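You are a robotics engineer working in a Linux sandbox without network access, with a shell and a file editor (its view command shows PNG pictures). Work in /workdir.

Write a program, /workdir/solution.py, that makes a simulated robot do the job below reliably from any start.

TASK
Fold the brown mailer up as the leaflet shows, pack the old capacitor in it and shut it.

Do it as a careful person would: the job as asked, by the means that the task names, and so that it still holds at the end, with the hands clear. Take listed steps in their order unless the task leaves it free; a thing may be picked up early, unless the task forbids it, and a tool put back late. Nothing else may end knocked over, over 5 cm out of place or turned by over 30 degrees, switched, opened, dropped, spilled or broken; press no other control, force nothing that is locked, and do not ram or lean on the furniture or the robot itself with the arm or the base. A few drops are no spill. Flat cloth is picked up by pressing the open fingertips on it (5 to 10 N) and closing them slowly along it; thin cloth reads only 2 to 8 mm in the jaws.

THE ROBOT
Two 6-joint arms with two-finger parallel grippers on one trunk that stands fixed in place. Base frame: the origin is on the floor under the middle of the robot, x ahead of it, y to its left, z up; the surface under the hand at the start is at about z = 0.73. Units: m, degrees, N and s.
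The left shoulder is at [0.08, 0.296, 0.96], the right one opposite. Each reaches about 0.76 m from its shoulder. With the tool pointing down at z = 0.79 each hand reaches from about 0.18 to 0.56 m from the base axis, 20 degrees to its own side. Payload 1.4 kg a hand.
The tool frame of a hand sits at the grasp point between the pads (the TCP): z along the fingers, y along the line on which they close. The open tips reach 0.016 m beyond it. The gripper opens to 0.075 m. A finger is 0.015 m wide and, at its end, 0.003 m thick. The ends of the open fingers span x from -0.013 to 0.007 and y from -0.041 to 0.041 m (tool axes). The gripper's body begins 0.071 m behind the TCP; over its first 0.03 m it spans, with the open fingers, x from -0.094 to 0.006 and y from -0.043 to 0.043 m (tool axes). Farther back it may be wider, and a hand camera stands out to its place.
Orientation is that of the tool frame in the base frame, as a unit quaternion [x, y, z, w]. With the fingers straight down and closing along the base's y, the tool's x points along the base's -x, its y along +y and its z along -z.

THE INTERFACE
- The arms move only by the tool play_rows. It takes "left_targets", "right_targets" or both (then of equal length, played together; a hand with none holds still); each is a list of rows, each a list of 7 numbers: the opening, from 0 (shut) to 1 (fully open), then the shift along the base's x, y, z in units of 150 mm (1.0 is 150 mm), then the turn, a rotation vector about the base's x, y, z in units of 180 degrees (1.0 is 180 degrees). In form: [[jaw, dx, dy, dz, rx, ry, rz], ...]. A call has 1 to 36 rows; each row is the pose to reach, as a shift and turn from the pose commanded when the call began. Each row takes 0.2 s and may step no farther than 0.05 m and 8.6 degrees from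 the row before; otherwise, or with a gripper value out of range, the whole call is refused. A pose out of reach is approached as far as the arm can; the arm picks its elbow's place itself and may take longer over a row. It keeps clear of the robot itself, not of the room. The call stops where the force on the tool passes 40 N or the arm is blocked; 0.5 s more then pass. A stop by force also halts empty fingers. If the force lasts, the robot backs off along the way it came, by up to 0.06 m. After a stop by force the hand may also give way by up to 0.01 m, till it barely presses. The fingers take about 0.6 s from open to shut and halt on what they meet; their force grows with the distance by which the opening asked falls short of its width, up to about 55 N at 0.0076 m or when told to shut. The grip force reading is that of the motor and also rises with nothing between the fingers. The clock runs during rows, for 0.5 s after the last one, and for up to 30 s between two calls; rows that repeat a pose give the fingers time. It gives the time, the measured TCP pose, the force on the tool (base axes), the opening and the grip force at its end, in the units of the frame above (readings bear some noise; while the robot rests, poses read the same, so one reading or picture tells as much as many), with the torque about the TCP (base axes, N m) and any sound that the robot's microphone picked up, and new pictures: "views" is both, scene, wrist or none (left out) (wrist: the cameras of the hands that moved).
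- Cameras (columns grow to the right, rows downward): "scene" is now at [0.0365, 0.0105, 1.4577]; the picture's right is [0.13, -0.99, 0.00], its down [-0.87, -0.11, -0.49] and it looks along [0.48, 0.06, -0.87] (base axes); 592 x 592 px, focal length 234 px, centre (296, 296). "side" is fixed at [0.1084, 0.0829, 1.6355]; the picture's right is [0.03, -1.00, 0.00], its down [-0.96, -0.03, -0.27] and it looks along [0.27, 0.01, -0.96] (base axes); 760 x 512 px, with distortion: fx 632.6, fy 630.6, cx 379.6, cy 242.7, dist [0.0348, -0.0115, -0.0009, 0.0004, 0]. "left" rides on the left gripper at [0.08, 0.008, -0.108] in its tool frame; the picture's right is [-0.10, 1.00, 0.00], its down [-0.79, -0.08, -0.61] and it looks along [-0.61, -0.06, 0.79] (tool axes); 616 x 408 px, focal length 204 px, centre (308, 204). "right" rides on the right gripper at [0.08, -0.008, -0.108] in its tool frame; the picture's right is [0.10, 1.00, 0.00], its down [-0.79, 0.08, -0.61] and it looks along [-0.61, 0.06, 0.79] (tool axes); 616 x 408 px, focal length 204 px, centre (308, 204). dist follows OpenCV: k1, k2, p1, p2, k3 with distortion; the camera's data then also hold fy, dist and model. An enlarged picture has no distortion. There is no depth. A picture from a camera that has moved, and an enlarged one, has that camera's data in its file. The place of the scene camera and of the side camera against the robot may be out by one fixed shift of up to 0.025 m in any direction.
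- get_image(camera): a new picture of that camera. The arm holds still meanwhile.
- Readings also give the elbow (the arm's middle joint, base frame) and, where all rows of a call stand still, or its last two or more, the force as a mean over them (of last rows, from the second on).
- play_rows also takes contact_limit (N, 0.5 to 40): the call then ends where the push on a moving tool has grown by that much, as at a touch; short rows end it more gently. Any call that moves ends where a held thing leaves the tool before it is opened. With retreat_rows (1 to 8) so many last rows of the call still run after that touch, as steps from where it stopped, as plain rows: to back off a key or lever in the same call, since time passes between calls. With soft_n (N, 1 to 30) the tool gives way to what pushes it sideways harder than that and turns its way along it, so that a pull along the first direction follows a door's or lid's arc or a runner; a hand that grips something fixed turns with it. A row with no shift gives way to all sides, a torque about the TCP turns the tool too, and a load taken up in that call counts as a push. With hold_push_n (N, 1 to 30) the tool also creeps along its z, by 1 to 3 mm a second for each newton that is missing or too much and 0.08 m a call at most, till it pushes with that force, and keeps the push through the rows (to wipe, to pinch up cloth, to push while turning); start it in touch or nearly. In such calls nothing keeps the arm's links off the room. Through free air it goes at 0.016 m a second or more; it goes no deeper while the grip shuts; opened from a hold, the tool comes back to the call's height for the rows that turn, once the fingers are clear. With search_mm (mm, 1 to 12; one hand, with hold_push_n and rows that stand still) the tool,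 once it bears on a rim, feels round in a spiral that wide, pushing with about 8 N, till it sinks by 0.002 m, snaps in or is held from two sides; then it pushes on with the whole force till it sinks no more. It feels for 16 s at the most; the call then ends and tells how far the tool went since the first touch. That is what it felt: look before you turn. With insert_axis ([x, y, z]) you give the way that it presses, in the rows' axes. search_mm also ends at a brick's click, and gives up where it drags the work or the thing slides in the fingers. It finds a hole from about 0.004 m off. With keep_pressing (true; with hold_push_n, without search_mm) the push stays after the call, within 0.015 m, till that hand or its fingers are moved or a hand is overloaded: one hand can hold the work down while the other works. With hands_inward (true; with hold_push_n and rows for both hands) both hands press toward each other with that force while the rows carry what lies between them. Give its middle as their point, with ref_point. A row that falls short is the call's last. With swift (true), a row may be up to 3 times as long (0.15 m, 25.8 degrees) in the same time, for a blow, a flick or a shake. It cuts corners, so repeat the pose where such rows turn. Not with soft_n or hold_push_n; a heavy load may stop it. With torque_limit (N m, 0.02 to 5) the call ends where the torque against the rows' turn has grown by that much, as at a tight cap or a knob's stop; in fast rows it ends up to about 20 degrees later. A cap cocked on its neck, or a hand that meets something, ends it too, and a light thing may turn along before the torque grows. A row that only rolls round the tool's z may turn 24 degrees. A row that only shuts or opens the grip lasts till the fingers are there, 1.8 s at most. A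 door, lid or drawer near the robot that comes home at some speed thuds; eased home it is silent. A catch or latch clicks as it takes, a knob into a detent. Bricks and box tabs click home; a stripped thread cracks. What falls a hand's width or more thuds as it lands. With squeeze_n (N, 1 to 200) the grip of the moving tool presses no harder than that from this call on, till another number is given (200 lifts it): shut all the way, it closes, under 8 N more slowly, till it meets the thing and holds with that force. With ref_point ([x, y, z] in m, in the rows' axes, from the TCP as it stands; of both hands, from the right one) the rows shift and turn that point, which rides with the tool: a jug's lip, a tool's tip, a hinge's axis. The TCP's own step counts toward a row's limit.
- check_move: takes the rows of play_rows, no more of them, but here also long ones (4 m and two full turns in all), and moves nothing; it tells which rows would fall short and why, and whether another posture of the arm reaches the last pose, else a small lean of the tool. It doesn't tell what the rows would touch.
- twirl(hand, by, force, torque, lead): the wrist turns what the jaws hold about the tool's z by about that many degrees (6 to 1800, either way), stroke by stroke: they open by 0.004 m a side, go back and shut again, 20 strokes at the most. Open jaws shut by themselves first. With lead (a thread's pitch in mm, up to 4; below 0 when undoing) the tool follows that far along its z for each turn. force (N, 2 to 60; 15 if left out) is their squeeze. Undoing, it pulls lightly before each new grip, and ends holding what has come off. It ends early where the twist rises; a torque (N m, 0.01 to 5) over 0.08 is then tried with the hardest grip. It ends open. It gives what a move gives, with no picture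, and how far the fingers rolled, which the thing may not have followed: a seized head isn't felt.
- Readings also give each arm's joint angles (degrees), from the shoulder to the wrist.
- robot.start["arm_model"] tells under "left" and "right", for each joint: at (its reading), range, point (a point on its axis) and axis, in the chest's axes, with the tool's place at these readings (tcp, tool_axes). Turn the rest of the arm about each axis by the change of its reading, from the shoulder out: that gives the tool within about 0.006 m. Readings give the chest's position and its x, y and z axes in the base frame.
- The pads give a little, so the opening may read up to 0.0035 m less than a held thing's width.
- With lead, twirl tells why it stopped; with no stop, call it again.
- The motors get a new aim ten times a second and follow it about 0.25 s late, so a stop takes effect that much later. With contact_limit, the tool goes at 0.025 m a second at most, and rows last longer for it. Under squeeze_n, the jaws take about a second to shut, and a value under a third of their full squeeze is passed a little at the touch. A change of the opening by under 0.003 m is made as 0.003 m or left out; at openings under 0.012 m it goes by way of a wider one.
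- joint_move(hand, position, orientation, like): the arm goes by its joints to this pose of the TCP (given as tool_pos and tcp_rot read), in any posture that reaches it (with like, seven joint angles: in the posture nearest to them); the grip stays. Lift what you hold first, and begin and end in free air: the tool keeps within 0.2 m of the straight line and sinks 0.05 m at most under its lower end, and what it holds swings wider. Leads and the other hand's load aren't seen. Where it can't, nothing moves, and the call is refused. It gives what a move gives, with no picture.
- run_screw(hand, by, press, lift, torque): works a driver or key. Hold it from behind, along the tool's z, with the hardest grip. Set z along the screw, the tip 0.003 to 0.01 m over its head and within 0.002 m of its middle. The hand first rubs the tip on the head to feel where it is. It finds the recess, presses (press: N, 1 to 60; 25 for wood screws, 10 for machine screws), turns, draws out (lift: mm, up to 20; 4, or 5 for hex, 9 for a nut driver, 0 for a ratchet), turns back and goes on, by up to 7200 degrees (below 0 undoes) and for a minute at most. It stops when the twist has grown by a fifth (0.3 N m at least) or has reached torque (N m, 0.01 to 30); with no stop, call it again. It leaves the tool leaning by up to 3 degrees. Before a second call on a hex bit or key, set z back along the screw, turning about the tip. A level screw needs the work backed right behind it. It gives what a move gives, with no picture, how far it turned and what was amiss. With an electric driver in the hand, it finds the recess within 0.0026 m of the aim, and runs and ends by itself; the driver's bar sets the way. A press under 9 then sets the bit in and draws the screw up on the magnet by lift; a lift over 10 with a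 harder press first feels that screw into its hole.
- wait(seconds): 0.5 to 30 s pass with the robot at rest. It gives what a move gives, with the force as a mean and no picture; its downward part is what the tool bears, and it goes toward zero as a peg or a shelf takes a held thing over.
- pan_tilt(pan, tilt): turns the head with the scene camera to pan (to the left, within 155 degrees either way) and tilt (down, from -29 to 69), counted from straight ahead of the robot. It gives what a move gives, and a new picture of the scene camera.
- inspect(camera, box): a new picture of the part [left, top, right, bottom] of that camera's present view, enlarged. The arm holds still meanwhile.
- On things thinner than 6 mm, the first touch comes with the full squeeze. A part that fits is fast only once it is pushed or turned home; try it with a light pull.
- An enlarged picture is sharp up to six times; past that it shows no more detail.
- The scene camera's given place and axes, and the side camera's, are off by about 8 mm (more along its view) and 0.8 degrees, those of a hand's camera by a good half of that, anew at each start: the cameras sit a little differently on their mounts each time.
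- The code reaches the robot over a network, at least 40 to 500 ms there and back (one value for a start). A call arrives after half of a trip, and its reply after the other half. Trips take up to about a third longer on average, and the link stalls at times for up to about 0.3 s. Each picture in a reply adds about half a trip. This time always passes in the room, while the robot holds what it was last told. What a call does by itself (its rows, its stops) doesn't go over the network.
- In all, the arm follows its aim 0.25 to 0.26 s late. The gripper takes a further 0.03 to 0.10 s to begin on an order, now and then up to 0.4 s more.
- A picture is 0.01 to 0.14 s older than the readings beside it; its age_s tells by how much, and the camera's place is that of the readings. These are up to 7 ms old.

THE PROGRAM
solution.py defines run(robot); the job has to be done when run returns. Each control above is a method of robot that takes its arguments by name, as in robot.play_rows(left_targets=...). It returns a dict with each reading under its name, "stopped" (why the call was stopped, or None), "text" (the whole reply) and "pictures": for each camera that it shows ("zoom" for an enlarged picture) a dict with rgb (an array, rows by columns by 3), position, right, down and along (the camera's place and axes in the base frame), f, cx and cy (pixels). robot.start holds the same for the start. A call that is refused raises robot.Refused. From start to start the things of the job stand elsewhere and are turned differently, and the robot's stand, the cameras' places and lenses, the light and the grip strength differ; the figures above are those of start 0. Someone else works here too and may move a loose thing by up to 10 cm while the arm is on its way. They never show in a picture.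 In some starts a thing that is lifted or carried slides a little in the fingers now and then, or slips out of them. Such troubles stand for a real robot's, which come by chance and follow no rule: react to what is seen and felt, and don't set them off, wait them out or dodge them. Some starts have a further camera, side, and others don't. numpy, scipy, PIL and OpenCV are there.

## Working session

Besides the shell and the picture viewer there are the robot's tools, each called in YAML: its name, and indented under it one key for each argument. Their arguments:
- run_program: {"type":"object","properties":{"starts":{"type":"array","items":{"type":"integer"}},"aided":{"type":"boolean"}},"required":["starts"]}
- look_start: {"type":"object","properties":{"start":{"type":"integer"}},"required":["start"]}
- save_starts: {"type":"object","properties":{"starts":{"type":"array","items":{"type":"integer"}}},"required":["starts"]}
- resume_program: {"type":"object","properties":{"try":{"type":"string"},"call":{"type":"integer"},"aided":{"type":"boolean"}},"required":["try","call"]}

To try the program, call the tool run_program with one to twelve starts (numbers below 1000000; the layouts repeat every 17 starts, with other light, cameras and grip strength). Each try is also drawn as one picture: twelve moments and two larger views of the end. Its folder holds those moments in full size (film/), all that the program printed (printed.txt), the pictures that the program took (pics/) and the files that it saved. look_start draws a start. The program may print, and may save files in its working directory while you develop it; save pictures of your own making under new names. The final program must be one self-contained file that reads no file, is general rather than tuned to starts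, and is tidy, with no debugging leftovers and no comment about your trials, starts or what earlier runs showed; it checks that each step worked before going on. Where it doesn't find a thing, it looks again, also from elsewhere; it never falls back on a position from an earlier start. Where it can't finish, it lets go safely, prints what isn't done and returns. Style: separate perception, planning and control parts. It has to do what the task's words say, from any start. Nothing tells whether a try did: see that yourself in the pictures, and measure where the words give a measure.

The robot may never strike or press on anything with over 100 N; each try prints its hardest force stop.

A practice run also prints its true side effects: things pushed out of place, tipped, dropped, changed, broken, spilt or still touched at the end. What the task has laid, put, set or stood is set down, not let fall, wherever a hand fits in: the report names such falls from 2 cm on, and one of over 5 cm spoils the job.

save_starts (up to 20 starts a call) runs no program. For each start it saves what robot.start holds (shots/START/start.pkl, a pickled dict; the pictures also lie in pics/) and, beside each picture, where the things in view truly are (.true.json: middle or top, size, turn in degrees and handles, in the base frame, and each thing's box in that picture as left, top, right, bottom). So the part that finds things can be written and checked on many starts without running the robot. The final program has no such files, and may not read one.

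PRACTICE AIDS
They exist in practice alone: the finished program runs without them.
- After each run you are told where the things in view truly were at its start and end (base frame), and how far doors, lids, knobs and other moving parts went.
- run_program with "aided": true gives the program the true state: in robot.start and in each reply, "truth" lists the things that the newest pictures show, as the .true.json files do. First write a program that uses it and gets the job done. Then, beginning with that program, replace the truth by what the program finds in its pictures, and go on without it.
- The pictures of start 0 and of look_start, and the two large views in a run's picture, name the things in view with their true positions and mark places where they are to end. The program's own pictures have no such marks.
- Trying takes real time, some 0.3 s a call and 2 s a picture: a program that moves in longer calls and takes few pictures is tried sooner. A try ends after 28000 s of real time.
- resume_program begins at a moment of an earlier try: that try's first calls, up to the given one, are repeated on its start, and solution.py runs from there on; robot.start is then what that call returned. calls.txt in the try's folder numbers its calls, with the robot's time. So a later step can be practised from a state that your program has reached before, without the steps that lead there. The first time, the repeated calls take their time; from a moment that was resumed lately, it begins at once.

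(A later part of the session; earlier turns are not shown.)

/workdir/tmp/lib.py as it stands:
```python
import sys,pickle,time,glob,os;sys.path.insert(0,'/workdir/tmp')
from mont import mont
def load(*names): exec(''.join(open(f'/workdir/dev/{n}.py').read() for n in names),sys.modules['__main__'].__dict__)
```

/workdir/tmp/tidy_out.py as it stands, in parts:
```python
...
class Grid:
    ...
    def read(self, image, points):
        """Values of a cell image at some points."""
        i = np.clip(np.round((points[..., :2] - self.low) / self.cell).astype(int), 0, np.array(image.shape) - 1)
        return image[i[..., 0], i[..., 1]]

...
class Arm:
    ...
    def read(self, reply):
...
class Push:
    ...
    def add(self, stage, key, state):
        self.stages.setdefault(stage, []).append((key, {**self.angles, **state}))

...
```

```bash
cd /workdir; sed -n 2940,3470p tmp/tidy_out.py
```

```text
    return best[1]


# --------------------------------------------------------------------------------------------------------------------
# Control: the arms
# --------------------------------------------------------------------------------------------------------------------


class Bot:
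    """The robot's two arms and what is known of the job. Keys are given in the mailer's frame."""

    def __init__(self, robot):
        self.robot = robot
        self.reply = {}
        self.arms = {hand: Arm(robot.start, hand) for hand in HANDS}
        self.mailer = Frame()
        self.pictures = {}
        self.note(robot.start)
        self.angles = dict.fromkeys(CREASES, 0.0)
        self.loose = set()
        self.can = self.lay = None
        self.packed = False
        self.room = Room()
        self.lookouts = {}
        self.head = self.stations = None
        self.busy = self.carrier = 'right'
        self.held = None
        self.mishaps = []
        self.slips = Counter()
        self.tries = Counter()
        self.cleared = self.picked = None

    def note(self, reply):
        self.reply = {**self.reply, **reply}
        self.pictures.update(reply.get('pictures') or {})
        if 'left_joint angles' in reply:
            for arm in self.arms.values():
                arm.read(reply)
        return reply

    def call(self, tool, **args):
        """Use one of the robot's controls and take in its readings."""
        try:
            return self.note(getattr(self.robot, tool)(**args))
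        except self.robot.Refused as why:
            raise Failed(f'{tool} was refused: {why}')

    def joint_move(self, hand, pos, rot):
        """Move by the joints, which also tells the arm's aim anew."""
        arm = self.arms[hand]
        q, _ = arm.chain.ik(np.asarray(pos, float), rot, arm.goal)
        drawn_pos, drawn_rot = arm.drawn.fk(q - arm.zeros)
        reply = self.call(
            'joint_move',
            hand=hand,
            position=(drawn_pos / 1000).tolist(),
            orientation=Rotation.from_matrix(drawn_rot).as_quat().tolist(),
            like=np.insert(np.degrees(q - arm.zeros), 2, 0).tolist()
        )
        arm.adrift = False
        arm.aim = q - arm.zeros
        arm.slip = np.tanh((arm.aim - arm.readings) * arm.KP / 0.2)
        arm.goal = q
        arm.key = Key(pos, rot, arm.jaw, ZERO, (0, 0, 0), ZERO)
        if reply['stopped']:
            self.regain()
            raise Failed(reply['stopped'])

    def regain(self, hands=HANDS):
        """Learn where a stop has left the arms' aims."""
        reply = self.call('wait', seconds=0.5)
        for arm in map(self.arms.get, hands):
            arm.resync()
            arm.aim = arm.readings + arm.lead(reply)
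            arm.adrift = True

    def send(self, commands, **options):
        """Play each hand's commands; gives the text of the replies.

        A stop for card that has sprung off a finger, or for a row that falls just short, does not end the motion.
        """
        count = max(map(len, commands.values()))
        todo = [{hand: rows[min(i, len(rows) - 1)] for hand, rows in commands.items()} for i in range(count)]
        heard = ''
        for _ in range(count + 20):
            if not todo:
                break
            prev = {hand: self.arms[hand].aim for hand in commands}
            batch = []
            while todo and len(batch) < 36:
                row = todo[0]
                big = 0
                for hand in commands:
                    (pos0, rot0), (pos1, rot1) = (
                        self.arms[hand].drawn.fk(prev[hand]), self.arms[hand].drawn.fk(row[hand][0])
                    )
                    big = max(big, norm(pos1 - pos0) / 48, np.degrees(norm(rotation_vector(rot1 @ rot0.T))) / 8.3)
                if big > 1:
                    row = {
                        hand: (prev[hand] + (row[hand][0] - prev[hand]) / np.ceil(big * 1.1),) + row[hand][1:]
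                        for hand in commands
                    }
                else:
                    todo.pop(0)
                batch.append(row)
                prev = {hand: row[hand][0] for hand in commands}
            args = {}
            for hand in commands:
                arm = self.arms[hand]
                pos0, rot0 = arm.drawn.fk(arm.aim)
                args[hand + '_targets'] = rows = []
                for row in batch:
                    pos, rot = arm.drawn.fk(row[hand][0])
                    key = row[hand][3]
                    rows.append(
                        [float(np.clip((key.width - key.bite) / OPEN, 0, 1))]
                        + np.r_[(pos - pos0) / 150, rotation_vector(rot @ rot0.T) / np.pi].tolist()
                    )
            reply = self.call('play_rows', **args, **options)
            heard += reply['text']
            why = reply['stopped'] or ''.join(re.findall('.*out of reach.*', reply['text']))
            ended = re.search('row (\\d+)', why)
            done = int(ended[1]) if ended else len(batch)
            for hand in commands:
                arm = self.arms[hand]
                arm.aim, arm.goal, arm.slip, arm.key = batch[done - 1][hand]
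                arm.jaw = arm.key.width
            if 'left the tool' in why:
                commands = {hand: (arm.aim, arm.goal, arm.slip, arm.key) for hand, arm in self.arms.items()}
                todo = [{**commands, **row} for row in batch[done - 1:] + todo]
                self.regain()
            elif (
                not reply['stopped'] and (short := re.search('short by ([\\d.]+) m', why)) and float(short[1]) < 0.02
            ):
                self.regain(commands)
                todo = batch[done:] + todo
                for hand in commands:
                    self.arms[hand].goal, self.arms[hand].slip, self.arms[hand].key = batch[done - 1][hand][1:]
            elif why:
                self.regain()
                raise Failed(why)
        return heard

    def settle(self, hand, tolerance=1.2, tries=2, gain=0.9):
        """Make up for what the arm falls short of its last key."""
        arm = self.arms[hand]
        for _ in range(tries):
            if norm(arm.now().point(arm.key.at) - arm.key.pos) < tolerance:
                break
            step = gain * (arm.goal - arm.joints())
            self.send({hand: [(arm.aim + step, arm.goal, arm.slip, arm.key)] * 2})

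    def plan(self, hand, keys, step=25, turn=6):
        return self.arms[hand].commands(fill(self.arms[hand].key, [self.mailer.key(key) for key in keys], step, turn))

    def go(self, hand, *keys, step=25, turn=6, **options):
        """Take a hand through some keys."""
        return self.send({hand: self.plan(hand, keys, step, turn)}, **options)

    def tip(self, hand, at=TIP):
        """Where a tool point truly is."""
        return self.mailer.into(self.arms[hand].now().point(at))

    def axes(self, hand):
        """The tool's true axes."""
        return self.mailer.rot.T @ self.arms[hand].now().rot


def go_straight(bot, hand, *keys, step=25, **options):
    """Take a hand through keys given in the base frame."""
    return bot.send({hand: bot.arms[hand].commands(fill(bot.arms[hand].key, keys, step))}, **options)


def move(bot, hand, key):
    """Take a hand through free air to a key given in the base frame."""
    arm = bot.arms[hand]
    if arm.adrift:
        bot.joint_move(hand, arm.key.tcp(), arm.key.rot)
    if norm(arm.key.tcp() - key.tcp()) + 100 * norm(arm.key.rot - key.rot) + abs(arm.key.width - key.width) > 1:
        bot.send({hand: arm.commands(route(bot, hand, key))})


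def travel(bot, hand, key):
    """Take a hand through free air to a key given in the mailer's frame."""
    move(bot, hand, bot.mailer.key(key))


def home(bot, *hands):
    """Take hands to their lookouts."""
    for hand in hands or HANDS:
        move(bot, hand, lookout(bot, hand))


def hands_aside(bot):
    for hand in HANDS:
        move(bot, hand, ASIDE[hand])
    bot.call('wait', seconds=0.5)


def make_way(bot, hand, keys):
    """Get the other hand out of the way of keys given in the base frame."""
    other = HANDS[hand == 'left']
    mine = bot.arms[hand].reach.solve(*poses(keys, Frame()))[2]
    waiting = bot.arms[other].reach.solve(*poses([lookout(bot, other)], Frame()))[2]
    move(bot, other, lookout(bot, other) if arms_gap(mine, waiting).min() > 45 else ASIDE[other])


def shut_jaws(bot, hand, most=8):
    """Wait till the jaws have closed to a width at most."""
    for _ in range(5):
        if bot.arms[hand].opening < most:
            return
        bot.call('wait', seconds=0.5)


def hold_on(bot, hand, key):
    """Come down on the mailer and keep pressing it on the table."""
    light = Key(key.pos - 2 * UP, key.rot, key.width, ZERO, key.at)
    way = UP if key.pos[2] > 40 else None
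    travel(bot, hand, hover(key))
    bot.go(hand, lifted(key, 8, way), lifted(key, 3, way), light, key, step=15)


def let_go(bot, hand):
    key = bot.arms[hand].key
    go_straight(bot, hand, lifted(key, 0), lifted(key, 90) if key.pos[2] < TABLE + 40 else lifted(key, 40, UP))


def back_off(bot):
    """Let go of whatever the hands hold or press, and draw them back."""
    if bot.held is not None:
        try:
            still_held(bot)
            put_back(bot)
        except Failed as why:
            print(f'The capacitor was not put back: {why}.')
            bot.held = None
    for hand in sorted(HANDS, key=lambda hand: hand != bot.busy):
        arm = bot.arms[hand]
        key = arm.now()
        width = min(OPEN, arm.opening + 14 * (arm.opening > 1.5))
        if key.pos[2] > TABLE + 200:
            continue
        for way in (UP - key.rot[:, 2], UP, arm.inward(key.pos)):
            try:
                go_straight(
                    bot, hand, *[free_key(key.pos + d * way / norm(way), key.rot, width) for d in (0, 1, 70)], step=12
                )
                break
            except Failed as why:
                print(f'The {hand} hand takes another way out: {why}.')
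        arm.adrift = True


# --------------------------------------------------------------------------------------------------------------------
# Control: looking
# --------------------------------------------------------------------------------------------------------------------


def spot_things(bot):
    """Find the flat blank, the capacitor and the free part of the table with the head's camera; gives its view of the
    table.
    """
    for pan, tilt in ((5, 60), (15, 54), (-8, 56)):
        bot.head = camera_of(bot.call('pan_tilt', pan=pan, tilt=tilt)['pictures']['scene'])
        table = look_at_table(bot)
        bot.mailer, match = find_blank(table)
        if match < 0.5:
            continue
        view = look(bot, 'scene', bot.mailer.out(RIM[0]), 15)
        if place_camera(view, bot.mailer) < 0.5:
            continue
        table.pos, table.axes = bot.head = view.pos, view.axes
        bot.can = seek_can(bot)
        bot.room = survey_room(table, bot.mailer, bot.can)
        return table
    raise Failed('the flat mailer is not to be seen')


def calibrate(bot):
    """Learn where the hands truly are, from their cameras' pictures of the flat blank."""
    for hand, arm in bot.arms.items():
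        arm.correct(np.zeros(17))
        arm.reach = Reach(arm)
        arm.resync()
        bot.joint_move(hand, ASIDE[hand].pos, ASIDE[hand].rot)
    table = spot_things(bot)
    views = {hand: [] for hand in HANDS}
    for hand in HANDS:
        for key in calibration_poses(bot, hand, 7):
            move(bot, hand, key)
            bot.call('wait', seconds=0.5)
            view = look(bot, hand, bot.mailer.out(RIM[0]), 30)
            aim_camera(view, bot.mailer)
            if place_camera(view, bot.mailer) > 0.5:
                views[hand].append(view)
        move(bot, hand, ASIDE[hand])
        need(len(views[hand]) >= 4, f'the {hand} camera does not see the mailer')
    again = look(bot, 'scene', bot.mailer.out(RIM[0]), 15)
    need(
        place_camera(again, bot.mailer) > 0.5
        and norm((bot.mailer.origin - again.pos) @ again.axes - (bot.mailer.origin - table.pos) @ table.axes) < 4,
        'the mailer was moved'
    )
    blank = fit_arms(bot, bot.mailer, views)
    table.pos, table.axes = bot.head = (
        blank.out(bot.mailer.into(table.pos)), rot_z(blank.yaw - bot.mailer.yaw) @ table.axes
    )
    bot.can = Frame(blank.out(bot.mailer.into(bot.can.origin)), bot.can.yaw + blank.yaw - bot.mailer.yaw)
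    bot.lay = bot.can.origin
    bot.mailer = blank
    bot.room = survey_room(table, bot.mailer, bot.can)
    bot.stations = Stations(bot)


def seek_mailer(bot):
    """The rough frame of a mailer that is not where it was expected."""
    hands_aside(bot)
    views = [sight(bot, 'scene', square(vec(480, 60, TABLE), 420), 0)]
    guesses = [
        Shape(Frame(origin, bot.mailer.yaw + turn), bot.angles)
        for origin in [bot.mailer.origin, *square(bot.mailer.origin, 90)]
        for turn in range(0, 360, 30)
    ]
    guesses = [slide_onto(shape, views, (40,)) for shape in guesses]
    guesses.sort(key=lambda shape: -shape.overlap(views))
    return max((slide_onto(shape, views) for shape in guesses[:8]), key=lambda shape: shape.overlap(views)).frame


def locate_mailer(bot):
    """Look at the mailer with all three cameras; gives the head camera's view."""
    for attempt in range(3):
        if attempt:
            bot.mailer = seek_mailer(bot)
        if attempt == 2:
            bot.loose = set(CREASES)
        home(bot, bot.busy)
        home(bot)
        bot.call('wait', seconds=0.5)
        views = [sight(bot, camera, extent(bot)) for camera in (*HANDS, 'scene')]
        shape = fit_mailer(views, bot.mailer, bot.angles, bot.loose)
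        if shape.agreement(views) > 0.45:
            bot.mailer, bot.angles, bot.loose = shape.frame, shape.angles, set()
            return views[-1]
    raise Failed('the mailer is not to be recognised')


def locate_can(bot):
    """The capacitor outside the mailer, or just packed; it counts as unmoved while an arm hides its place."""
    view = sight(bot, 'scene', square(bot.lay, 160), 0)
    if (can := can_near(view, bot.lay, 110)):
        return can
    if bot.can and (lookup(view.card, view.project(bot.can.out(CAN))[None], 0) == 0).any():
        return bot.can
    hands_aside(bot)
    return seek_can(bot, bot.lay)


def sense(bot):
    """Bring what is known of the mailer and the capacitor up to date."""
    before = bot.mailer
    view = locate_mailer(bot)
    if bot.packed:
        bot.can = (
            (bot.angles['lid'] < 30 and can_near(view, bot.mailer.origin, 35))
            or Frame(bot.mailer.out(before.into(bot.can.origin)), bot.mailer.yaw)
        )
    else:
        bot.can = locate_can(bot)
        bot.lay = bot.can.origin
        bot.packed = (
            all(locked(bot.angles, side) for side in (1, -1))
            and bool((abs(bot.mailer.into(bot.can.origin)[:2]) < (45, 30)).all())
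        )


def confirm(bot):
    """Make sure that the mailer has not been moved since it was last looked at."""
    views = [sight(bot, 'scene', extent(bot), 45)]
    shape = Shape(bot.mailer, bot.angles)
    moved = slide_onto(shape, views, (16, 8, 4))
    need(
        is_near(moved.frame, bot.mailer, 9, 5) or shape.agreement(views) > max(0.15, moved.agreement(views) - 0.2),
        'the mailer has been moved'
    )


# --------------------------------------------------------------------------------------------------------------------
# Control: curling the flaps and sliding the mailer
# --------------------------------------------------------------------------------------------------------------------


def measured_lean(bot, straddle):
    return -np.degrees(np.arcsin(bot.axes(straddle.hand)[2, 1] * straddle.at[1]))


def land(bot, straddle, lean, load):
    """Set the open jaws down over a flap."""
    travel(bot, straddle.hand, straddle.key(lean, width=OPEN, up=CLEAR, load=0))
    confirm(bot)
    heights = min(CLEAR, straddle.flap.length * sind(straddle.start) + 20), 6, 2, -2
    bot.go(
        straddle.hand,
        *[straddle.key(lean, width=OPEN, up=up, load=0) for up in heights],
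        straddle.key(lean, width=OPEN, load=0.1),
        straddle.key(lean, width=OPEN, load=load),
        step=10
    )


def unrock(bot, straddle, keys):
    """Rock back upright and lift off."""
    bot.go(
        straddle.hand, *keys, straddle.key(straddle.TOP * 0.3, width=OPEN), straddle.key(0, width=OPEN, load=0),
        step=3, turn=4
    )
    bot.go(straddle.hand, straddle.key(0, width=OPEN, up=CLEAR, load=0))


def rock_up(bot, straddle):
    """Lift a low flap by its edge; gives the angle to which it was bent."""
    first = straddle.start < FLAT
    flap = straddle.flap
    hand = straddle.hand
    land(bot, straddle, -4 if first else 0, 0.99)
    if first:
        straddle.askew = np.clip(measured_lean(bot, straddle) + 2.3, -2.5, 3)
    squeeze = flap.squeeze * (min(1.36, 1 + 0.12 * bot.slips[flap]) if first else 0.65)
    start = -3 if first else 0
    bot.go(hand, *[straddle.held(start)] * 4, squeeze_n=squeeze)
    bot.go(hand, *map(straddle.held, (start / 3, 2, 6, 10)))
    bot.go(hand, *map(straddle.held, (14, 18, 22, 26)), squeeze_n=squeeze * 0.65 if first else flap.squeeze * 0.56)
    slipped = first and bot.arms[hand].opening < flap.length - 1 and bot.reply[hand + '_grasp_force'] < 3
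    bot.go(hand, *map(straddle.held, np.linspace(30, straddle.TOP, 4)), squeeze_n=max(6, flap.squeeze * 0.32))
    unrock(bot, straddle, map(straddle.held, np.linspace(straddle.TOP, straddle.TOP * 0.45, 6)))
    bot.slips[flap] += slipped
    need(not slipped, 'the finger slipped off the flap')
    return straddle.carried(straddle.TOP)


def fold_over(bot, straddle, goal):
    """Bend a steep flap over by shutting the jaws; gives the angle to which it was bent."""
    hand = straddle.hand
    land(bot, straddle, 0, 0.99)
    bot.go(
        hand,
        *[straddle.key(lean, straddle.start + 50 * lean / straddle.TOP) for lean in np.linspace(0, straddle.TOP, 10)],
        squeeze_n=35
    )
    angle = max(straddle.start + 50, min(goal, 145))
    bot.go(hand, *[straddle.key(straddle.TOP, angle)] * 2, step=2)
    if goal > 150:
        for beyond in (155, 165, 172):
            bot.go(hand, *[straddle.key(straddle.TOP, beyond, load=1.35)] * 2, step=2)
        angle = 161
    unrock(
        bot,
        straddle,
        [straddle.key(straddle.TOP, 135)] * int(angle > 140) + [straddle.key(straddle.TOP * 0.6, width=OPEN)]
    )
    return angle


def curl(bot, flap, goal=0):
    """Bend a flap farther by one stroke."""
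    score, straddle = best_stroke(bot, flap, bot.mailer, goal > 150, clutter(bot))
    need(score > -8, 'no hand reaches a flap')
    make_way(bot, straddle.hand, [bot.mailer.key(key) for key in straddle.outline()])
    bot.loose = set(flap.creases)
    bot.busy = straddle.hand
    bot.mishaps.append((straddle, bot.mailer))
    rest = sprung(rock_up(bot, straddle) if straddle.start < STEEP else fold_over(bot, straddle, goal))
    bot.mishaps.pop()
    bot.angles[flap.creases[-1]] = rest - sum(bot.angles[crease] for crease in flap.creases[:-1])


def grab(bot, straddle):
    land(bot, straddle, 0, 0.5)
    bot.go(straddle.hand, straddle.pinch(force=10), straddle.pinch(), step=3, squeeze_n=25)
    shut_jaws(bot, straddle.hand)


def slide(bot, flap, frames):
    """Take the mailer by a curled flap and slide it along the frames."""
    choices = grips(bot, flap)
    cloud = standing(bot.angles, flap)
    held = grip_margins(bot, choices, frames).min(1)

    def worth(i):
        straddle = choices[i]
        leaving = [straddle.pinch(55, up, 0) for up in (0, 40, CLEAR)]
        return min(
            held[i],
            rate(bot, straddle.hand, straddle.landing(), bot.mailer, cloud, things=clutter(bot)),
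            footing(bot, straddle, bot.mailer),
            rate(bot, straddle.hand, leaving, frames[-1], cloud) + 3,
            10
        ) - abs(straddle.beta) / 15

    i = max(np.flatnonzero(held >= min(held.max(), -3)), key=worth)
    straddle = choices[i]
    hand = straddle.hand
    shoved = 13 * cosd(min(90, straddle.start)) * flap.inward
    keys = [
        Frame(frame.out(-share * shoved), frame.yaw).key(straddle.pinch())
        for frame, share in zip(frames, np.linspace(0, 1, len(frames)))
    ]
    make_way(bot, hand, keys)
    bot.loose = set(flap.creases)
    bot.busy = hand
    bot.mishaps.append((straddle, bot.mailer))
    grab(bot, straddle)
    if 1 < bot.arms[hand].opening < 9:
        bot.send({hand: bot.arms[hand].commands(fill(bot.arms[hand].key, keys, 20, 5))})
        bot.mailer = frames[-1]
        bot.mishaps.pop()
    bot.go(
        hand, straddle.pinch(0, 1, 0), straddle.pinch(0, 5, 0), straddle.pinch(14, 6, 0), straddle.pinch(30, 7, 0),
        straddle.pinch(55, 12, 0), step=5
    )
    bot.go(hand, straddle.pinch(55, CLEAR, 0))


# --------------------------------------------------------------------------------------------------------------------
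# Control: the folds
# --------------------------------------------------------------------------------------------------------------------

SQUEEZE = {'pinch': 30, 'squeeze': 50, 'clamp': 25, 'bend': 30}  # the jaws' force in the stages that grip


def play(bot, push, stage):
```

```bash
cd /workdir; sed -n 3470,3875p tmp/tidy_out.py
```

```text
def play(bot, push, stage):
    """Play one stage of a fold; tells whether the tabs were heard to click."""
    squeeze = {'squeeze_n': SQUEEZE[stage]} if stage in SQUEEZE else {}
    for keys in [[key] for key in push.keys(stage)] if stage in ('press', 'crease') else [push.keys(stage)]:
        heard = bot.go(push.hand, *keys, step=12, **squeeze)
        if 'click' in heard and stage == 'press' and push.hold:
            return True
    if stage == 'pinch':
        shut_jaws(bot, push.hand)
    if stage in ('in', 'push', 'shift') and norm(push.keys(stage)[-1].force) < 20:
        bot.settle(push.hand)
    return False


def play_stages(bot, push):
    for stage in sorted(push.stages, key=lambda name: name != 'in'):
        play(bot, push, stage)


def wing_angle(bot, push):
    """The wing's angle, told by where the finger on it has got to."""
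    keys = {angle: push.arc(angle, 1)[0] for angle in range(0, 120, 2)}
    pos = bot.tip(push.hand, keys[0].at)
    return min(keys, key=lambda angle: norm(keys[angle].pos - pos))


def swing_wing(bot, push):
    """Swing a wing round, pushing the harder the more it lags, and crease it."""
    play(bot, push, 'in')
    angle, force = push.start, 2.8
    for _ in range(16):
        goal = min(angle + 14, 96)
        bot.go(push.hand, push.arc(goal, force)[0], step=12)
        angle = wing_angle(bot, push)
        force = np.clip(force + np.clip(0.08 * (goal - 3 - angle), -0.6, 0.8), 2.2, 8)
        if angle > 86:
            break
    push.stages['push'] = push.onward(np.clip(force + 1, 4.5, 8))
    for stage in ('push', 'clamp', 'out'):
        play(bot, push, stage)


def still_inside(bot, push):
    need(abs(bot.tip(push.hand, push.at)[0]) < 108, 'the finger slipped off the side wall')


def grip_wall(bot, push, z):
    """Squeeze the double wall; gives x and z of the inner fingertip."""
    bot.go(push.hand, *[push.pinch(83, z)] * 3, squeeze_n=50)
    shut_jaws(bot, push.hand, 13)
    pos = bot.tip(push.hand, push.at)
    return abs(pos[0]), pos[2]


def reseat(bot, push, z):
    """Slide the inner fingertip to mid-height of the wall; gives its height."""
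    for force in (3, 5):
        if 22.5 < z < 36:
            break
        bot.go(
            push.hand,
            *[push.against(85, z, width, -4) for width in (12, 22, 22)],
            *[push.against(85, 27, 22, -4, rise=np.copysign(force, 27 - z))] * 2
        )
        still_inside(bot, push)
        z = grip_wall(bot, push, 28)[1]
    return z


def roll_up(bot, push):
    """Roll a side over the ears; gives the height of the inner fingertip."""
    for stage in ('in', 'push', 'roll'):
        play(bot, push, stage)
    for force in (6, 8):
        still_inside(bot, push)
        bot.go(push.hand, *[push.wipe(slope, force) for slope in push.SLOPES], step=12)
        still_inside(bot, push)
        play(bot, push, 'squeeze')
        shut_jaws(bot, push.hand, 13)
        z = bot.tip(push.hand, push.at)[2]
        if z < 41 and bot.arms[push.hand].opening < 16:
            break
    need(bot.arms[push.hand].opening < 16, 'the side wall did not roll up')
    still_inside(bot, push)
    return reseat(bot, push, z)


def roll_and_lock(bot, push):
    """Roll a side up and press on its ridge till the tabs click."""
    z = roll_up(bot, push)
    bot.go(push.hand, push.pinch(83, z, force=1))
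    let_go(bot, push.other)
    hold_on(bot, push.other, push.far)
    for _ in range(3):
        x, z = grip_wall(bot, push, np.clip(z, 29, 33))
        z = reseat(bot, push, z)
        push.finish(np.clip(x, 81, 89), z)
        play(bot, push, 'open')
        play(bot, push, 'turn')
        still_inside(bot, push)
        if play(bot, push, 'press'):
            play(bot, push, 'out')
            return
        bot.go(push.hand, *push.keys('turn')[::-1], push.against(85, z, 30, -4), step=12)
        still_inside(bot, push)
    loose = [push.wipe(slope, force) for slope, force in ((240, 4), (222, 2), (205, 0))]
    bot.go(push.hand, *loose, lifted(loose[-1], 90, vec(0.5 * push.side, -0.2, 0.85)), step=10)
    raise Failed('the tabs did not click')


PLAYERS = {Push: play_stages, FoldWing: swing_wing, RollSide: roll_and_lock}


def perform(bot, push):
    """Carry out a fold."""
    last = push.stages['out'][-1][1]
    bot.busy = push.hand
    bot.loose = {
        name for stage in push.stages.values() for _, angles in stage for name in angles
        if abs(angles[name] - push.angles[name]) > 1
    }
    if push.hold:
        travel(bot, push.other, hover(push.hold))
        confirm(bot)
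        hold_on(bot, push.other, push.hold)
        travel(bot, push.hand, push.keys('in')[0])
    else:
        make_way(bot, push.hand, [bot.mailer.key(key) for key in push.keys()])
        travel(bot, push.hand, push.keys('in')[0])
        confirm(bot)
    PLAYERS[type(push)](bot, push)
    bot.angles = dict(last)
    home(bot, push.hand)
    if push.hold:
        let_go(bot, push.other)


# --------------------------------------------------------------------------------------------------------------------
# Control: the capacitor
# --------------------------------------------------------------------------------------------------------------------


def pick_up(bot, hand, tilt):
    """Grip the capacitor, having looked at it again from just above; gives its frame."""
    bot.busy = bot.carrier = hand
    make_way(bot, hand, [can_key(bot.can, tilt, OPEN, 60)])
    move(bot, hand, can_key(bot.can, tilt, OPEN, 60))
    can = can_from_hand(bot)
    bot.can = None
    need(can, 'the capacitor is not where it was')
    width = OPEN if tilt[0] == 0 else 68
    go_straight(bot, hand, can_key(can, tilt, width, 25))
    bot.settle(hand)
    go_straight(bot, hand, can_key(can, tilt, width), step=10)
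    go_straight(bot, hand, can_key(can, tilt, 0), squeeze_n=30)
    shut_jaws(bot, hand, 58)
    need(44 < bot.arms[hand].opening < 58, 'the jaws missed the capacitor')
    key = can_key(can, tilt, 0)
    bot.held = (can.out(CAN[::2]) - key.pos) @ key.rot
    bot.picked = can, tilt
    return can


def still_held(bot):
    if bot.arms[bot.carrier].opening < 44:
        bot.held = None
        raise Failed('the capacitor slipped out of the jaws')


def carry(bot, key):
    still_held(bot)
    move(bot, bot.carrier, key)
    still_held(bot)
    bot.settle(bot.carrier)


def set_down(bot, can, tilt):
    """Lower the held capacitor onto the table, from just above its place."""
    go_straight(bot, bot.carrier, can_key(can, tilt, 0, 6, 3), *[can_key(can, tilt, 0, -2, -1)] * 2, step=10)
    bot.held = None
    bot.can = can
    bot.lay = can.origin
    go_straight(bot, bot.carrier, *[can_key(can, tilt, OPEN)] * 3, can_key(can, tilt, OPEN, 60))


def park(bot, hand, tilt, place):
    """Move the capacitor to another place on the table."""
    level = (0,) + tilt[1:]
    make_way(bot, hand, [can_key(place, level, OPEN, 60)] + [can_key(bot.can, tilt, OPEN, 60)])
    can = pick_up(bot, hand, tilt)
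    go_straight(bot, hand, can_key(can, tilt, 0, 22, 3))
    carry(bot, can_key(place, level, 0, 22, 3))
    set_down(bot, place, level)


def pack(bot):
    """Lay the capacitor in the mailer."""
    hand, tilt, turn = packing(bot)

    def inside(width, up, force=0):
        return inside_key(bot, turn, tilt, width, up, force)

    can = pick_up(bot, hand, tilt)
    go_straight(bot, hand, can_key(can, tilt, 0, 40, 3))
    near = inside(0, 72, 3)
    near.pos = near.pos + bot.mailer.rot @ vec(-70 * SIDES[hand], -45, 0)
    carry(bot, near)
    confirm(bot)
    go_straight(bot, hand, inside(0, 66, 3), step=15)
    bot.settle(hand)
    still_held(bot)
    go_straight(bot, hand, *[inside(0, up, force) for up, force in ((12, 3), (2, 2), (-1, -1))], step=10)
    need(bot.tip(hand, (0, 0, 0))[2] < 40, 'the capacitor does not go into the mailer')
    bot.held = None
    go_straight(bot, hand, *[inside(59, 0)] * 3, inside(59, 75), step=15)
    bot.lay = bot.mailer.origin


def put_back(bot):
    """Return a capacitor that is still held to where it was picked up."""
    can, tilt = bot.picked
    key = bot.arms[bot.carrier].now()
    go_straight(
        bot,
        bot.carrier,
        Key(vec(*key.pos[:2], max(key.pos[2], TABLE + 95)), key.rot, 0.0, 3 * UP, (0, 0, 0), ZERO),
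        step=12
    )
    carry(bot, can_key(can, tilt, 0, 22, 3))
    set_down(bot, can, tilt)


# --------------------------------------------------------------------------------------------------------------------
# The job: each phase chooses its next step from what was last seen, as (name, action), or None once it is done
# --------------------------------------------------------------------------------------------------------------------


def pushing(bot, make, tilts=None, **options):
    """The action of a fold, fitted to the mailer's place if it has tilts."""
    return lambda: perform(bot, fitted(bot, make, tilts, **options) if tilts else make())


def bring(bot, goal):
    """The next step in sliding the mailer to a station."""
    score, flap, frames, _ = plan_slide(bot, bot.mailer, goal, () if bot.packed else clutter(bot))
    need(flap, 'the mailer cannot be slid to where the hands reach it')
    if flap.angle(bot.angles) < STEEP:
        return 'curling a flap', lambda: curl(bot, flap)
    return 'sliding the mailer', lambda: slide(bot, flap, frames)


def clear_the_way(bot):
    """The step that takes the capacitor out of the way of the mailer and the right hand, if it is in it."""
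    goals = route_of_mailer(bot)
    first = [] if is_near(bot.mailer, goals[0], 30, 10) else plan_slide(bot, bot.mailer, goals[0], ())[3] or []
    frames = (
        [bot.mailer] + first + goals + [frame for a, b in zip(goals, goals[1:]) for frame in ways_between(a, b)[0][1]]
    )
    up = {**bot.angles, 'front': 90, 'back': 90}
    points = footprint(bot.angles)
    keys = [goals[-1].key(key) for key in raise_side(up, 1).keys('in')]
    if len(goals) > 1:
        keys += [goals[-2].key(key) for key in raise_back(bot.angles, TILTS['back']).keys()[:8]]
    move = parking(bot, np.vstack([frame.out(points) for frame in frames]), keys)
    bot.cleared = bot.can if move is None else move[2] if move[0] == 'right' else None
    return move and ('moving the capacitor aside', lambda: park(bot, *move))


def stroke(bot, what, flap, goal=0):
    """The step that bends a flap at the walls' station, or that first slides the mailer to where a hand reaches it.
    """
    if best_stroke(bot, flap, bot.mailer, goal > 150, clutter(bot))[0] > -3.5:
        return what, lambda: curl(bot, flap, goal)
    bot.stations.walls = bot.stations.wall_place(bot, [flap], goal > 150)
    return bring(bot, bot.stations.walls)


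def wall_step(bot):
    """The next step in raising the front and back walls."""
    angles = bot.angles
    if angles['back'] > 86:
        return None
    if not bot.cleared or norm(bot.cleared.origin - bot.can.origin) > 20:
        if (step := clear_the_way(bot)):
            return step
    for flap in curlable(bot):
        return 'curling a flap', lambda: curl(bot, flap)
    goal = route_of_mailer(bot)[0]
    if (goal in bot.stations.curling.values() or not is_near(bot.mailer, goal, 28, 9)) and angles['back'] < 40:
        return bring(bot, goal)
    if angles['front'] < 86 and angles['back'] < 40:
        return stroke(bot, 'raising the front wall', FRONT, 140 if angles['front'] < 66 else 155)
    if angles['tuck'] < 15 and angles['back'] < 20:
        return stroke(bot, 'curling a flap', TUCK)
    return 'raising the back wall', pushing(bot, lambda tilts: raise_back(angles, tilts), TILTS['back'])


def side_step(bot):
    """The next step in folding in the ears and rolling the sides over them."""
    angles = bot.angles
    todo = [side for side in (1, -1) if not locked(angles, side)]
    raised = any(angles['outer', side] > 30 for side in todo)
    if not bot.packed and not is_near(bot.mailer, bot.stations.rest, 30 if raised else 20, 9 if raised else 6):
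        return bring(bot, bot.stations.rest)
    if not todo:
        return None
    for ear in EARS:
        if angles[ear] < 72 and angles['outer', ear[1]] < 30:
            return 'folding the ears', pushing(bot, lambda tilts: fold_ear(angles, ear, tilts), TILTS[ear[0]])
    for wall in ('front', 'back'):
        if (
            not 79 < angles[wall] < 89
            and len(todo) == 2
            and bot.tries['setting the walls upright'] < 3 + 2 * bot.tries['rolling the sides']
        ):
            return 'setting the walls upright', pushing(bot, lambda: nudge(angles, wall))
    side = todo[0]
    if angles['outer', side] < 30 and INNER[side].angle(angles) < 85:
        return 'raising the sides', pushing(bot, lambda: raise_side(angles, side))
    return 'rolling the sides', pushing(bot, lambda: RollSide(angles, side))


def pack_step(bot):
    """The next step in packing the capacitor."""
    if bot.packed:
        return None
    return side_step(bot) or ('packing the capacitor', lambda: pack(bot))


def lid_step(bot):
    """The next step in folding the wings and the tuck and shutting the lid."""
    angles = bot.angles
    if angles['lid'] > 88 or (angles['lid'] > 84 and bot.tries['pressing the lid home']):
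        return None
    if angles['lid'] > 72:
        return 'pressing the lid home', pushing(bot, lambda: press_lid(angles))
    x, y, _ = bot.mailer.into(bot.can.origin)
    for side in (-1, 1):
        if angles['wing', side] < 80 and angles['lid'] < 30:
            return 'folding the wings', pushing(
                bot,
                lambda tilts: FoldWing(angles, side, tilts),
                {**TILTS['wing'], 'hold': (side * x, y) + TILTS['wing']['hold'][2:]}
            )
    if angles['tuck'] < 48 and angles['lid'] < 30:
        return (
            'folding the tuck flap', pushing(bot, lambda tilts: fold_tuck(angles, tilts), TILTS['fold tuck'], tip=48)
        )
    return 'shutting the lid', pushing(bot, lambda: shut_lid(angles, TILTS['shut']))


PHASES = {
    'raising the front and back walls': wall_step, 'locking the sides': side_step, 'packing the capacitor': pack_step,
    'shutting the mailer': lid_step
}
# How often a step may be taken; four times for the others.
TRIES = {
    'moving the capacitor aside': 6, 'packing the capacitor': 6, 'curling a flap': 14, 'sliding the mailer': 10,
    'raising the front wall': 8, 'folding the ears': 9, 'setting the walls upright': 15, 'rolling the sides': 6,
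    'folding the wings': 5
}


def insist(bot, act):
    """Do something that looks about, up to three times."""
    for attempts_left in (2, 1, 0):
        try:
            return act(bot)
        except Failed as why:
            need(attempts_left, why)
            print(f'Looking again: {why}.')
            back_off(bot)


def work(bot, phase):
    """Take a phase's steps, looking at the result of each, till it is done."""
    while (step := phase(bot)):
        what, act = step
        bot.tries[what] += 1
        need(bot.tries[what] <= TRIES.get(what, 4), f'{what} has failed too often')
        try:
            act()
        except Failed as why:
            print(f'Trouble in {what}: {why}.')
            back_off(bot)
        insist(bot, sense)


def run(robot):
    """Fold the mailer, pack the capacitor in it and shut it."""
    bot = Bot(robot)
    todo = list(PHASES)
    try:
        insist(bot, calibrate)
        insist(bot, sense)
        while todo:
            work(bot, PHASES[todo[0]])
            todo.pop(0)
        print('The mailer is folded, packed and shut.')
    except (Failed, ValueError) as why:
        print(f"Not done: {', '.join(todo)} ({why}).")
        back_off(bot)
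```

```bash
cd /workdir; cat > tmp/lint.py <<'EOF'
import ast, sys, builtins, numpy as np, collections
src=open(sys.argv[1]).read(); tree=ast.parse(src); defs=collections.defaultdict(list); attrs=set(); classes={}
for n in ast.walk(tree):
    if isinstance(n, ast.FunctionDef): defs[n.name].append(n); attrs.add(n.name)
    if isinstance(n, ast.ClassDef):
        classes[n.name]=n
        for x in n.body:
            if isinstance(x, ast.Assign): attrs|={y.id for t in x.targets for y in ast.walk(t) if isinstance(y, ast.Name)}
    if isinstance(n, ast.Attribute) and isinstance(n.ctx, ast.Store): attrs.add(n.attr)
def init(c):
    for x in classes[c].body:
        if isinstance(x, ast.FunctionDef) and x.name=='__init__': return [x]
    return [y for b in classes[c].bases if b.id in classes for y in init(b.id)]
for n in ast.walk(tree):
    if isinstance(n, ast.Call) and n.keywords:
        name=n.func.id if isinstance(n.func, ast.Name) else getattr(n.func,'attr',None)
        if isinstance(n.func, ast.Attribute) and ast.unparse(n.func).split('.')[0] in ('np','cv2'): 
            print('lib',n.lineno,ast.unparse(n.func),[k.arg for k in n.keywords]) if '-v' in sys.argv else 0; continue
        ds=init(name) if name in classes else defs.get(name,[])
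        for k in n.keywords:
            if k.arg is None: continue
            ok=[k.arg in [a.arg for a in d.args.args+d.args.kwonlyargs] for d in ds]
            if not ok or not all(ok): print(n.lineno,name,k.arg,'params' if ds else 'nodef',ok,'**' if any(d.args.kwarg for d in ds) else '')
known=set(dir(np))|set(dir(np.ndarray))|set(dir(list))|set(dir(dict))|set(dir(str))|set(dir(set))|set(dir(np.linalg))
print('unknown attrs',sorted({n.attr for n in ast.walk(tree) if isinstance(n, ast.Attribute) and n.attr not in attrs|known and not ast.unparse(n).startswith('cv2.')}))
loads={n.attr for n in ast.walk(tree) if isinstance(n, ast.Attribute) and isinstance(n.ctx, ast.Load)}|{n.id for n in ast.walk(tree) if isinstance(n, ast.Name) and isinstance(n.ctx, ast.Load)}
print('attrs never read',sorted(a for a in attrs-loads if a[0]!='_'))
for f in ast.walk(tree):
    if isinstance(f, ast.FunctionDef):
        st={n.id for n in ast.walk(f) if isinstance(n, ast.Name) and isinstance(n.ctx, ast.Store)}|{a.arg for a in ast.walk(f) if isinstance(a, ast.arg)}
        ld={n.id for n in ast.walk(f) if isinstance(n, ast.Name) and isinstance(n.ctx, ast.Load)}
        if st-ld-{'_','self'}: print('unused in',f.name,st-ld-{'_','self'})
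import symtable
G={}; exec(src,G)
def walk(t):
    for s in t.get_symbols():
        if s.is_global() and s.is_referenced() and s.get_name() not in G and not hasattr(builtins,s.get_name()): print('undefined',t.get_name(),s.get_name())
    for c in t.get_children(): walk(c)
walk(symtable.symtable(src,'x','exec'))
EOF
python3 tmp/lint.py tmp/tidy_out.py; cat tmp/dry.py; cat mk.sh
```

```text
1121 from_rotvec degrees nodef [] 
1380 max key nodef [] 
1455 max key nodef [] 
1571 call seconds params [False] **
1712 sort key nodef [] 
1917 max key nodef [] 
1953 sorted key nodef [] 
2153 dict x nodef [] 
2153 dict knots nodef [] 
2153 dict hold nodef [] 
2158 dict knots nodef [] 
2158 dict hold nodef [] 
2159 dict knots nodef [] 
2159 dict hold nodef [] 
2160 dict knots nodef [] 
2160 dict hold nodef [] 
2161 dict x nodef [] 
2161 dict goal nodef [] 
2161 dict knots nodef [] 
2161 dict hold nodef [] 
2162 dict x nodef [] 
2162 dict flip nodef [] 
2162 dict knots nodef [] 
2274 at gap params [False, False, False, False, False, False, False, False, True] **
2275 at gap params [False, False, False, False, False, False, False, False, True] **
2275 at back params [False, False, False, False, True, True, False, False, True] **
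2293 at gap params [False, False, False, False, False, False, False, False, True] **
2293 at back params [False, False, False, False, True, True, False, False, True] **
2294 at gap params [False, False, False, False, False, False, False, False, True] **
2295 at gap params [False, False, False, False, False, False, False, False, True] **
2298 at gap params [False, False, False, False, False, False, False, False, True] **
2299 at gap params [False, False, False, False, False, False, False, False, True] **
2299 at back params [False, False, False, False, True, True, False, False, True] **
2321 at gap params [False, False, False, False, False, False, False, False, True] **
2321 at back params [False, False, False, False, True, True, False, False, True] **
2322 at gap params [False, False, False, False, False, False, False, False, True] **
2328 at gap params [False, False, False, False, False, False, False, False, True] **
2329 at gap params [False, False, False, False, False, False, False, False, True] **
2329 at back params [False, False, False, False, True, True, False, False, True] **
2614 at back params [False, False, False, False, True, True, False, False, True] **
2623 at load params [False, False, True, False, False, True, False, False, False] **
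2720 at gap params [False, False, False, False, False, False, False, False, True] **
2721 at gap params [False, False, False, False, False, False, False, False, True] **
2726 at gap params [False, False, False, False, False, False, False, False, True] **
2833 sorted reverse nodef [] 
3136 call seconds params [False] **
3177 sorted key nodef [] 
3265 sort key nodef [] 
3369 go squeeze_n params [False] **
3371 go squeeze_n params [False] **
3373 go squeeze_n params [False] **
3384 go squeeze_n params [False] **
3418 go squeeze_n params [False] **
3439 max key nodef [] 
3485 sorted key nodef [] 
3493 min key nodef [] 
3518 go squeeze_n params [False] **
3624 go_straight squeeze_n params [False] **
1226 least_squares loss nodef [] 
1226 least_squares f_scale nodef [] 
1226 least_squares x_scale nodef [] 
1226 least_squares diff_step nodef [] 
1226 least_squares max_nfev nodef [] 
2029 max key nodef [] 
2029 max default nodef [] 
2031 sorted key nodef [] 
2084 max key nodef [] 
2099 sorted key nodef [] 
2099 sorted reverse nodef [] 
2142 sorted key nodef [] 
2262 at gap params [False, False, False, False, False, False, False, False, True] **
2619 at load params [False, False, True, False, False, True, False, False, False] **
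2625 at load params [False, False, True, False, False, True, False, False, False] **
2627 at back params [False, False, False, False, True, True, False, False, True] **
2879 sorted key nodef [] 
2992 call hand params [False] **
2992 call position params [False] **
2992 call orientation params [False] **
2992 call like params [False] **
3010 call seconds params [False] **
3152 call seconds params [False] **
3266 max key nodef [] 
3278 call seconds params [False] **
3338 key width params [False, True] 
3338 key up params [False, True] 
3338 key load params [False, True] 
3344 key width params [False, True] 
3344 key load params [False, True] 
3345 key width params [False, True] 
3345 key load params [False, True] 
3353 key width params [False, True] 
3353 key width params [False, True] 
3353 key load params [False, True] 
3356 key width params [False, True] 
3356 key up params [False, True] 
3356 key load params [False, True] 
855 ik it params [False] 
1074 call camera params [False] **
1074 call box params [False] **
1184 max initial nodef [] 
1381 max key nodef [] 
1773 min key nodef [] 
1860 key width params [False, True] 
1860 key up params [False, True] 
1860 key load params [False, True] 
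1861 key width params [False, True] 
1863 key load params [False, True] 
1867 key width params [False, True] 
1867 key up params [False, True] 
1867 key load params [False, True] 
1867 key width params [False, True] 
1867 key load params [False, True] 
1978 pinch up params [True, False] 
2102 max key nodef [] 
2172 max initial nodef [] 
2368 at width params [False, False, False, True, True, True, False, False, True] **
2426 at gap params [False, False, False, False, False, False, False, False, True] **
2426 at back params [False, False, False, False, True, True, False, False, True] **
2455 at gap params [False, False, False, False, False, False, False, False, True] **
2455 at back params [False, False, False, False, True, True, False, False, True] **
2918 sorted key nodef [] 
3231 call seconds params [False] **
3816 pushing tip params [False] **
1061 sum keepdims nodef [] 
1456 sorted key nodef [] 
2036 sorted key nodef [] 
2069 sorted key nodef [] 
2543 at back params [False, False, False, False, True, True, False, False, True] **
2759 min initial nodef [] 
3343 key width params [False, True] 
3343 key up params [False, True] 
3343 key load params [False, True] 
3398 key width params [False, True] 
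3204 call pan params [False] **
3204 call tilt params [False] **
3393 key load params [False, True] 
1000 sum keepdims nodef [] 
unknown attrs ['Refused', 'accumulate', 'as_matrix', 'as_quat', 'as_rotvec', 'default_rng', 'filled', 'findall', 'from_matrix', 'from_quat', 'from_rotvec', 'magnitude', 'query', 'search', 'uniform']
attrs never read ['run']
unused in rate {'q'}
unused in lookout {'balls'}
unused in fitted {'things', 'first'}
unused in bring {'score'}
unused in lead {'rot'}
unused in commands {'rot'}
undefined top n
undefined top side
undefined top kind
undefined top a
undefined top b
undefined top v
undefined top name
undefined top panel
undefined top crease
undefined top i
undefined top z
undefined top points
undefined top x
undefined top y
# dry run of the job against a perfect fake robot: tmp/dry.py start...
from lib import *
import json, io
load(*'core box see survey plan shape crease slide push can ops calib job dbg'.split())
LAY={0:(.35,.159,-133,.317,-.072),1:(.527,.273,144,.43,-.101),2:(.372,.198,178,.529,-.173)}
class Fake:
    class Refused(Exception): pass
    def __init__(s,st):
        s.start=st; s.K={h:Chain(st,h) for h in HANDS}; s.q={h:np.radians(st[h+'_joint angles'])[Chain.USED] for h in HANDS}; s.t=0; s.w=dict(left=.075,right=.075); s.thing=0
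    def rep(s):
        r=dict(text='click',stopped=None,time_s=s.t); s.t+=.7
        for h in HANDS:
            p,R=s.K[h].fk(s.q[h]); r[h+'_tool_pos']=p/1000; r[h+'_tcp_rot']=Rotation.from_matrix(R).as_quat(); r[h+'_joint angles']=np.insert(np.degrees(s.q[h]),2,0); r[h+'_opening']=max(s.w[h],.0518 if h==DBG.B.carrier and ('capac' in DBG.step) else .003); r[h+'_grasp_force']=10
        return r
    def joint_move(s,hand,position,orientation,like):
        s.q[hand]=s.K[hand].ik(np.array(position)*1000,Rotation.from_quat(orientation).as_matrix(),np.radians(like)[Chain.USED])[0]; s.t+=2; return s.rep()
    def play_rows(s,**k):
        for h in HANDS:
            p0,R0=s.K[h].fk(s.q[h])
            for row in k.get(h+'_targets',[]):
                row=np.array(row); s.t+=.2; s.w[h]=row[0]*.075; s.q[h],e=s.K[h].ik(p0+row[1:4]*150,expm(row[4:]*np.pi)@R0,s.q[h])
                if e>1: debug('LIMIT',h,np.degrees(s.q[h]).round())
        return s.rep()
    def __getattr__(s,n): return lambda **k:s.rep()
def show(*a): pass
def say(*a): pass
def report(t): debug('FAILED' if 'folded' not in t else '',t); print(t[:70] if 'folded' not in t and 'not where' not in t else '',end=' ')
def debug_end(B): print(f'{time.time()-DBG.t0:.0f}s',list(B.tries.values())[:4],flush=True)
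def still_inside(B,P): pass
def can_from_hand(B):
    if num!=sid and not DBG.fits and rng.random()<.5:
        DBG.fits=1; tree=cKDTree(B.f.out(outline(B.angles))[:,:2])
        for _ in range(99):
            t=rng.uniform(0,360); c=Frame(B.can.t+rng.uniform(50,100)*vec(cosd(t),sind(t),0),B.can.yaw+rng.normal(0,10))
            if elbow_room(B,c,tree)>-8 and np.hypot(*c.t[:2])<620: DBG.moved=c; debug('MOVED',c.t,c.yaw); return None
    return B.can
def scramble(B,near,right,leaf):
    f0,c0=B.f,B.can
    for _ in range(9999):
        f=Frame(f0.t+np.r_[rng.uniform(-45,45,2),0],rng.uniform(-180,180)); c=Frame(c0.t+np.r_[rng.uniform(-60,60,2),0],rng.uniform(0,360)); P=f.out(RIM[0]); Q=c.out(CAN)
        if 345<f.t[0]<530 and np.hypot(*f.t[:2])<600 and P[:,0].min()>near-35 and P[:,0].max()<leaf+20 and cKDTree(P).query(Q)[0].min()>25 and (panel_at(f.into(Q))<0).all() and Q[:,0].min()>near+10 and Q[:,1].min()>right+15 and np.hypot(*c.t[:2])<590: break
    B.f,B.can=f,c; debug('LAYOUT',f.t,round(f.yaw),c.t,round(c.yaw)); return near,right,max(leaf,P[:,0].max()+8)
def confirm(B): pass
def sense(B):
    if B.can is None and getattr(DBG,'moved',None): B.can=DBG.moved; DBG.moved=None; DBG.step=''
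    home(B,B.busy); home(B)
    if 'sliding' in DBG.step: B.f=Frame(B.f.t+np.r_[rng.normal(0,6,2),0],B.f.yaw+rng.normal(0,2))
    elif 'ears' in DBG.step or 'sides' in DBG.step or 'upright' in DBG.step: B.f=Frame(B.f.t+np.r_[rng.normal(0,1.5,2),0],B.f.yaw+rng.normal(-.7,1))
    A=B.angles
    if 'packing' in DBG.step: B.can=Frame(B.f.t,B.f.yaw); B.packed=True
    if 'curling' in DBG.step or 'front wall' in DBG.step:
        for flap in list(INNER.values())+[FRONT,TUCK]:
            if flap.creases[-1] in B.loose: A[flap.creases[-1]]-=4*(flap.angle(A)<40)
    if 'the lid' in DBG.step: A['lid']=91
    B.loose=set(); debug(f'   = {fmt(B.f.t[:2])} yaw {B.f.yaw:.1f} can {fmt(B.can.t)}', ' '.join(f'{SHORT[k]}={a:.0f}' for k, a in B.angles.items() if abs(a) > 2))
def calibrate(B):
    DBG.B=B
    for h in HANDS:
        e=rng.normal(0,1,17)*vec(.2,.2,.2,2,1.5,2,0,3,3,.3,.3,3,3,3,.3,.3,.3); e[6]=3.9*e[3]; a=B.A[h]; a.correct(e); a.reach=Reach(a); a.resync(); B.jm(h,ASIDE[h].p,ASIDE[h].R)
    T={t['name'].replace('brown mailer','').strip():t for f in glob.glob(f'/workdir/shots/{sid}/pics/*.true.json') for t in json.load(open(f))['things']}
    DBG.T.update(T); B.f=true_frame(T); B.can=true_can(); DBG.T.clear()
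    pic=B.r.start['pictures']['scene']; V=View(pic,*camera_of(pic)); near,right,leaf=ROOMS[sid]
    if sid!=num: near,right,leaf=scramble(B,near,right,leaf)
    B.room=Room(near,right,(AREA.x>leaf)&(AREA.y>-100)); B.stations=Stations(B); debug('room',near,right,[(f.t[:2].round().tolist(), f.yaw) for f in (*B.stations.curling.values(), B.stations.walls)])
    for h in HANDS:
        for key in calibration_poses(B,h,7): move(B,h,key)
        move(B,h,ASIDE[h])
ROOMS=pickle.load(open('/workdir/tmp/rooms.pkl','rb'))
os.chdir('/workdir/tmp')
os.makedirs('dry',exist_ok=True)
for num in map(int,sys.argv[1:]):
    sid=num%17; DBG.fits=0; rng=np.random.default_rng(num); DBG.log=open(f'/workdir/tmp/dry/{num}.txt','w'); DBG.t0=time.time(); DBG.step=''; print(num,end=' ',flush=True)
    try: run(Fake(pickle.load(open(f'/workdir/shots/{sid}/start.pkl','rb'))))
    except Exception: print(traceback.format_exc()[-900:])
#!/bin/bash
cd /workdir; for f in "$@"; do cat dev/$f.py; done > solution.py
```

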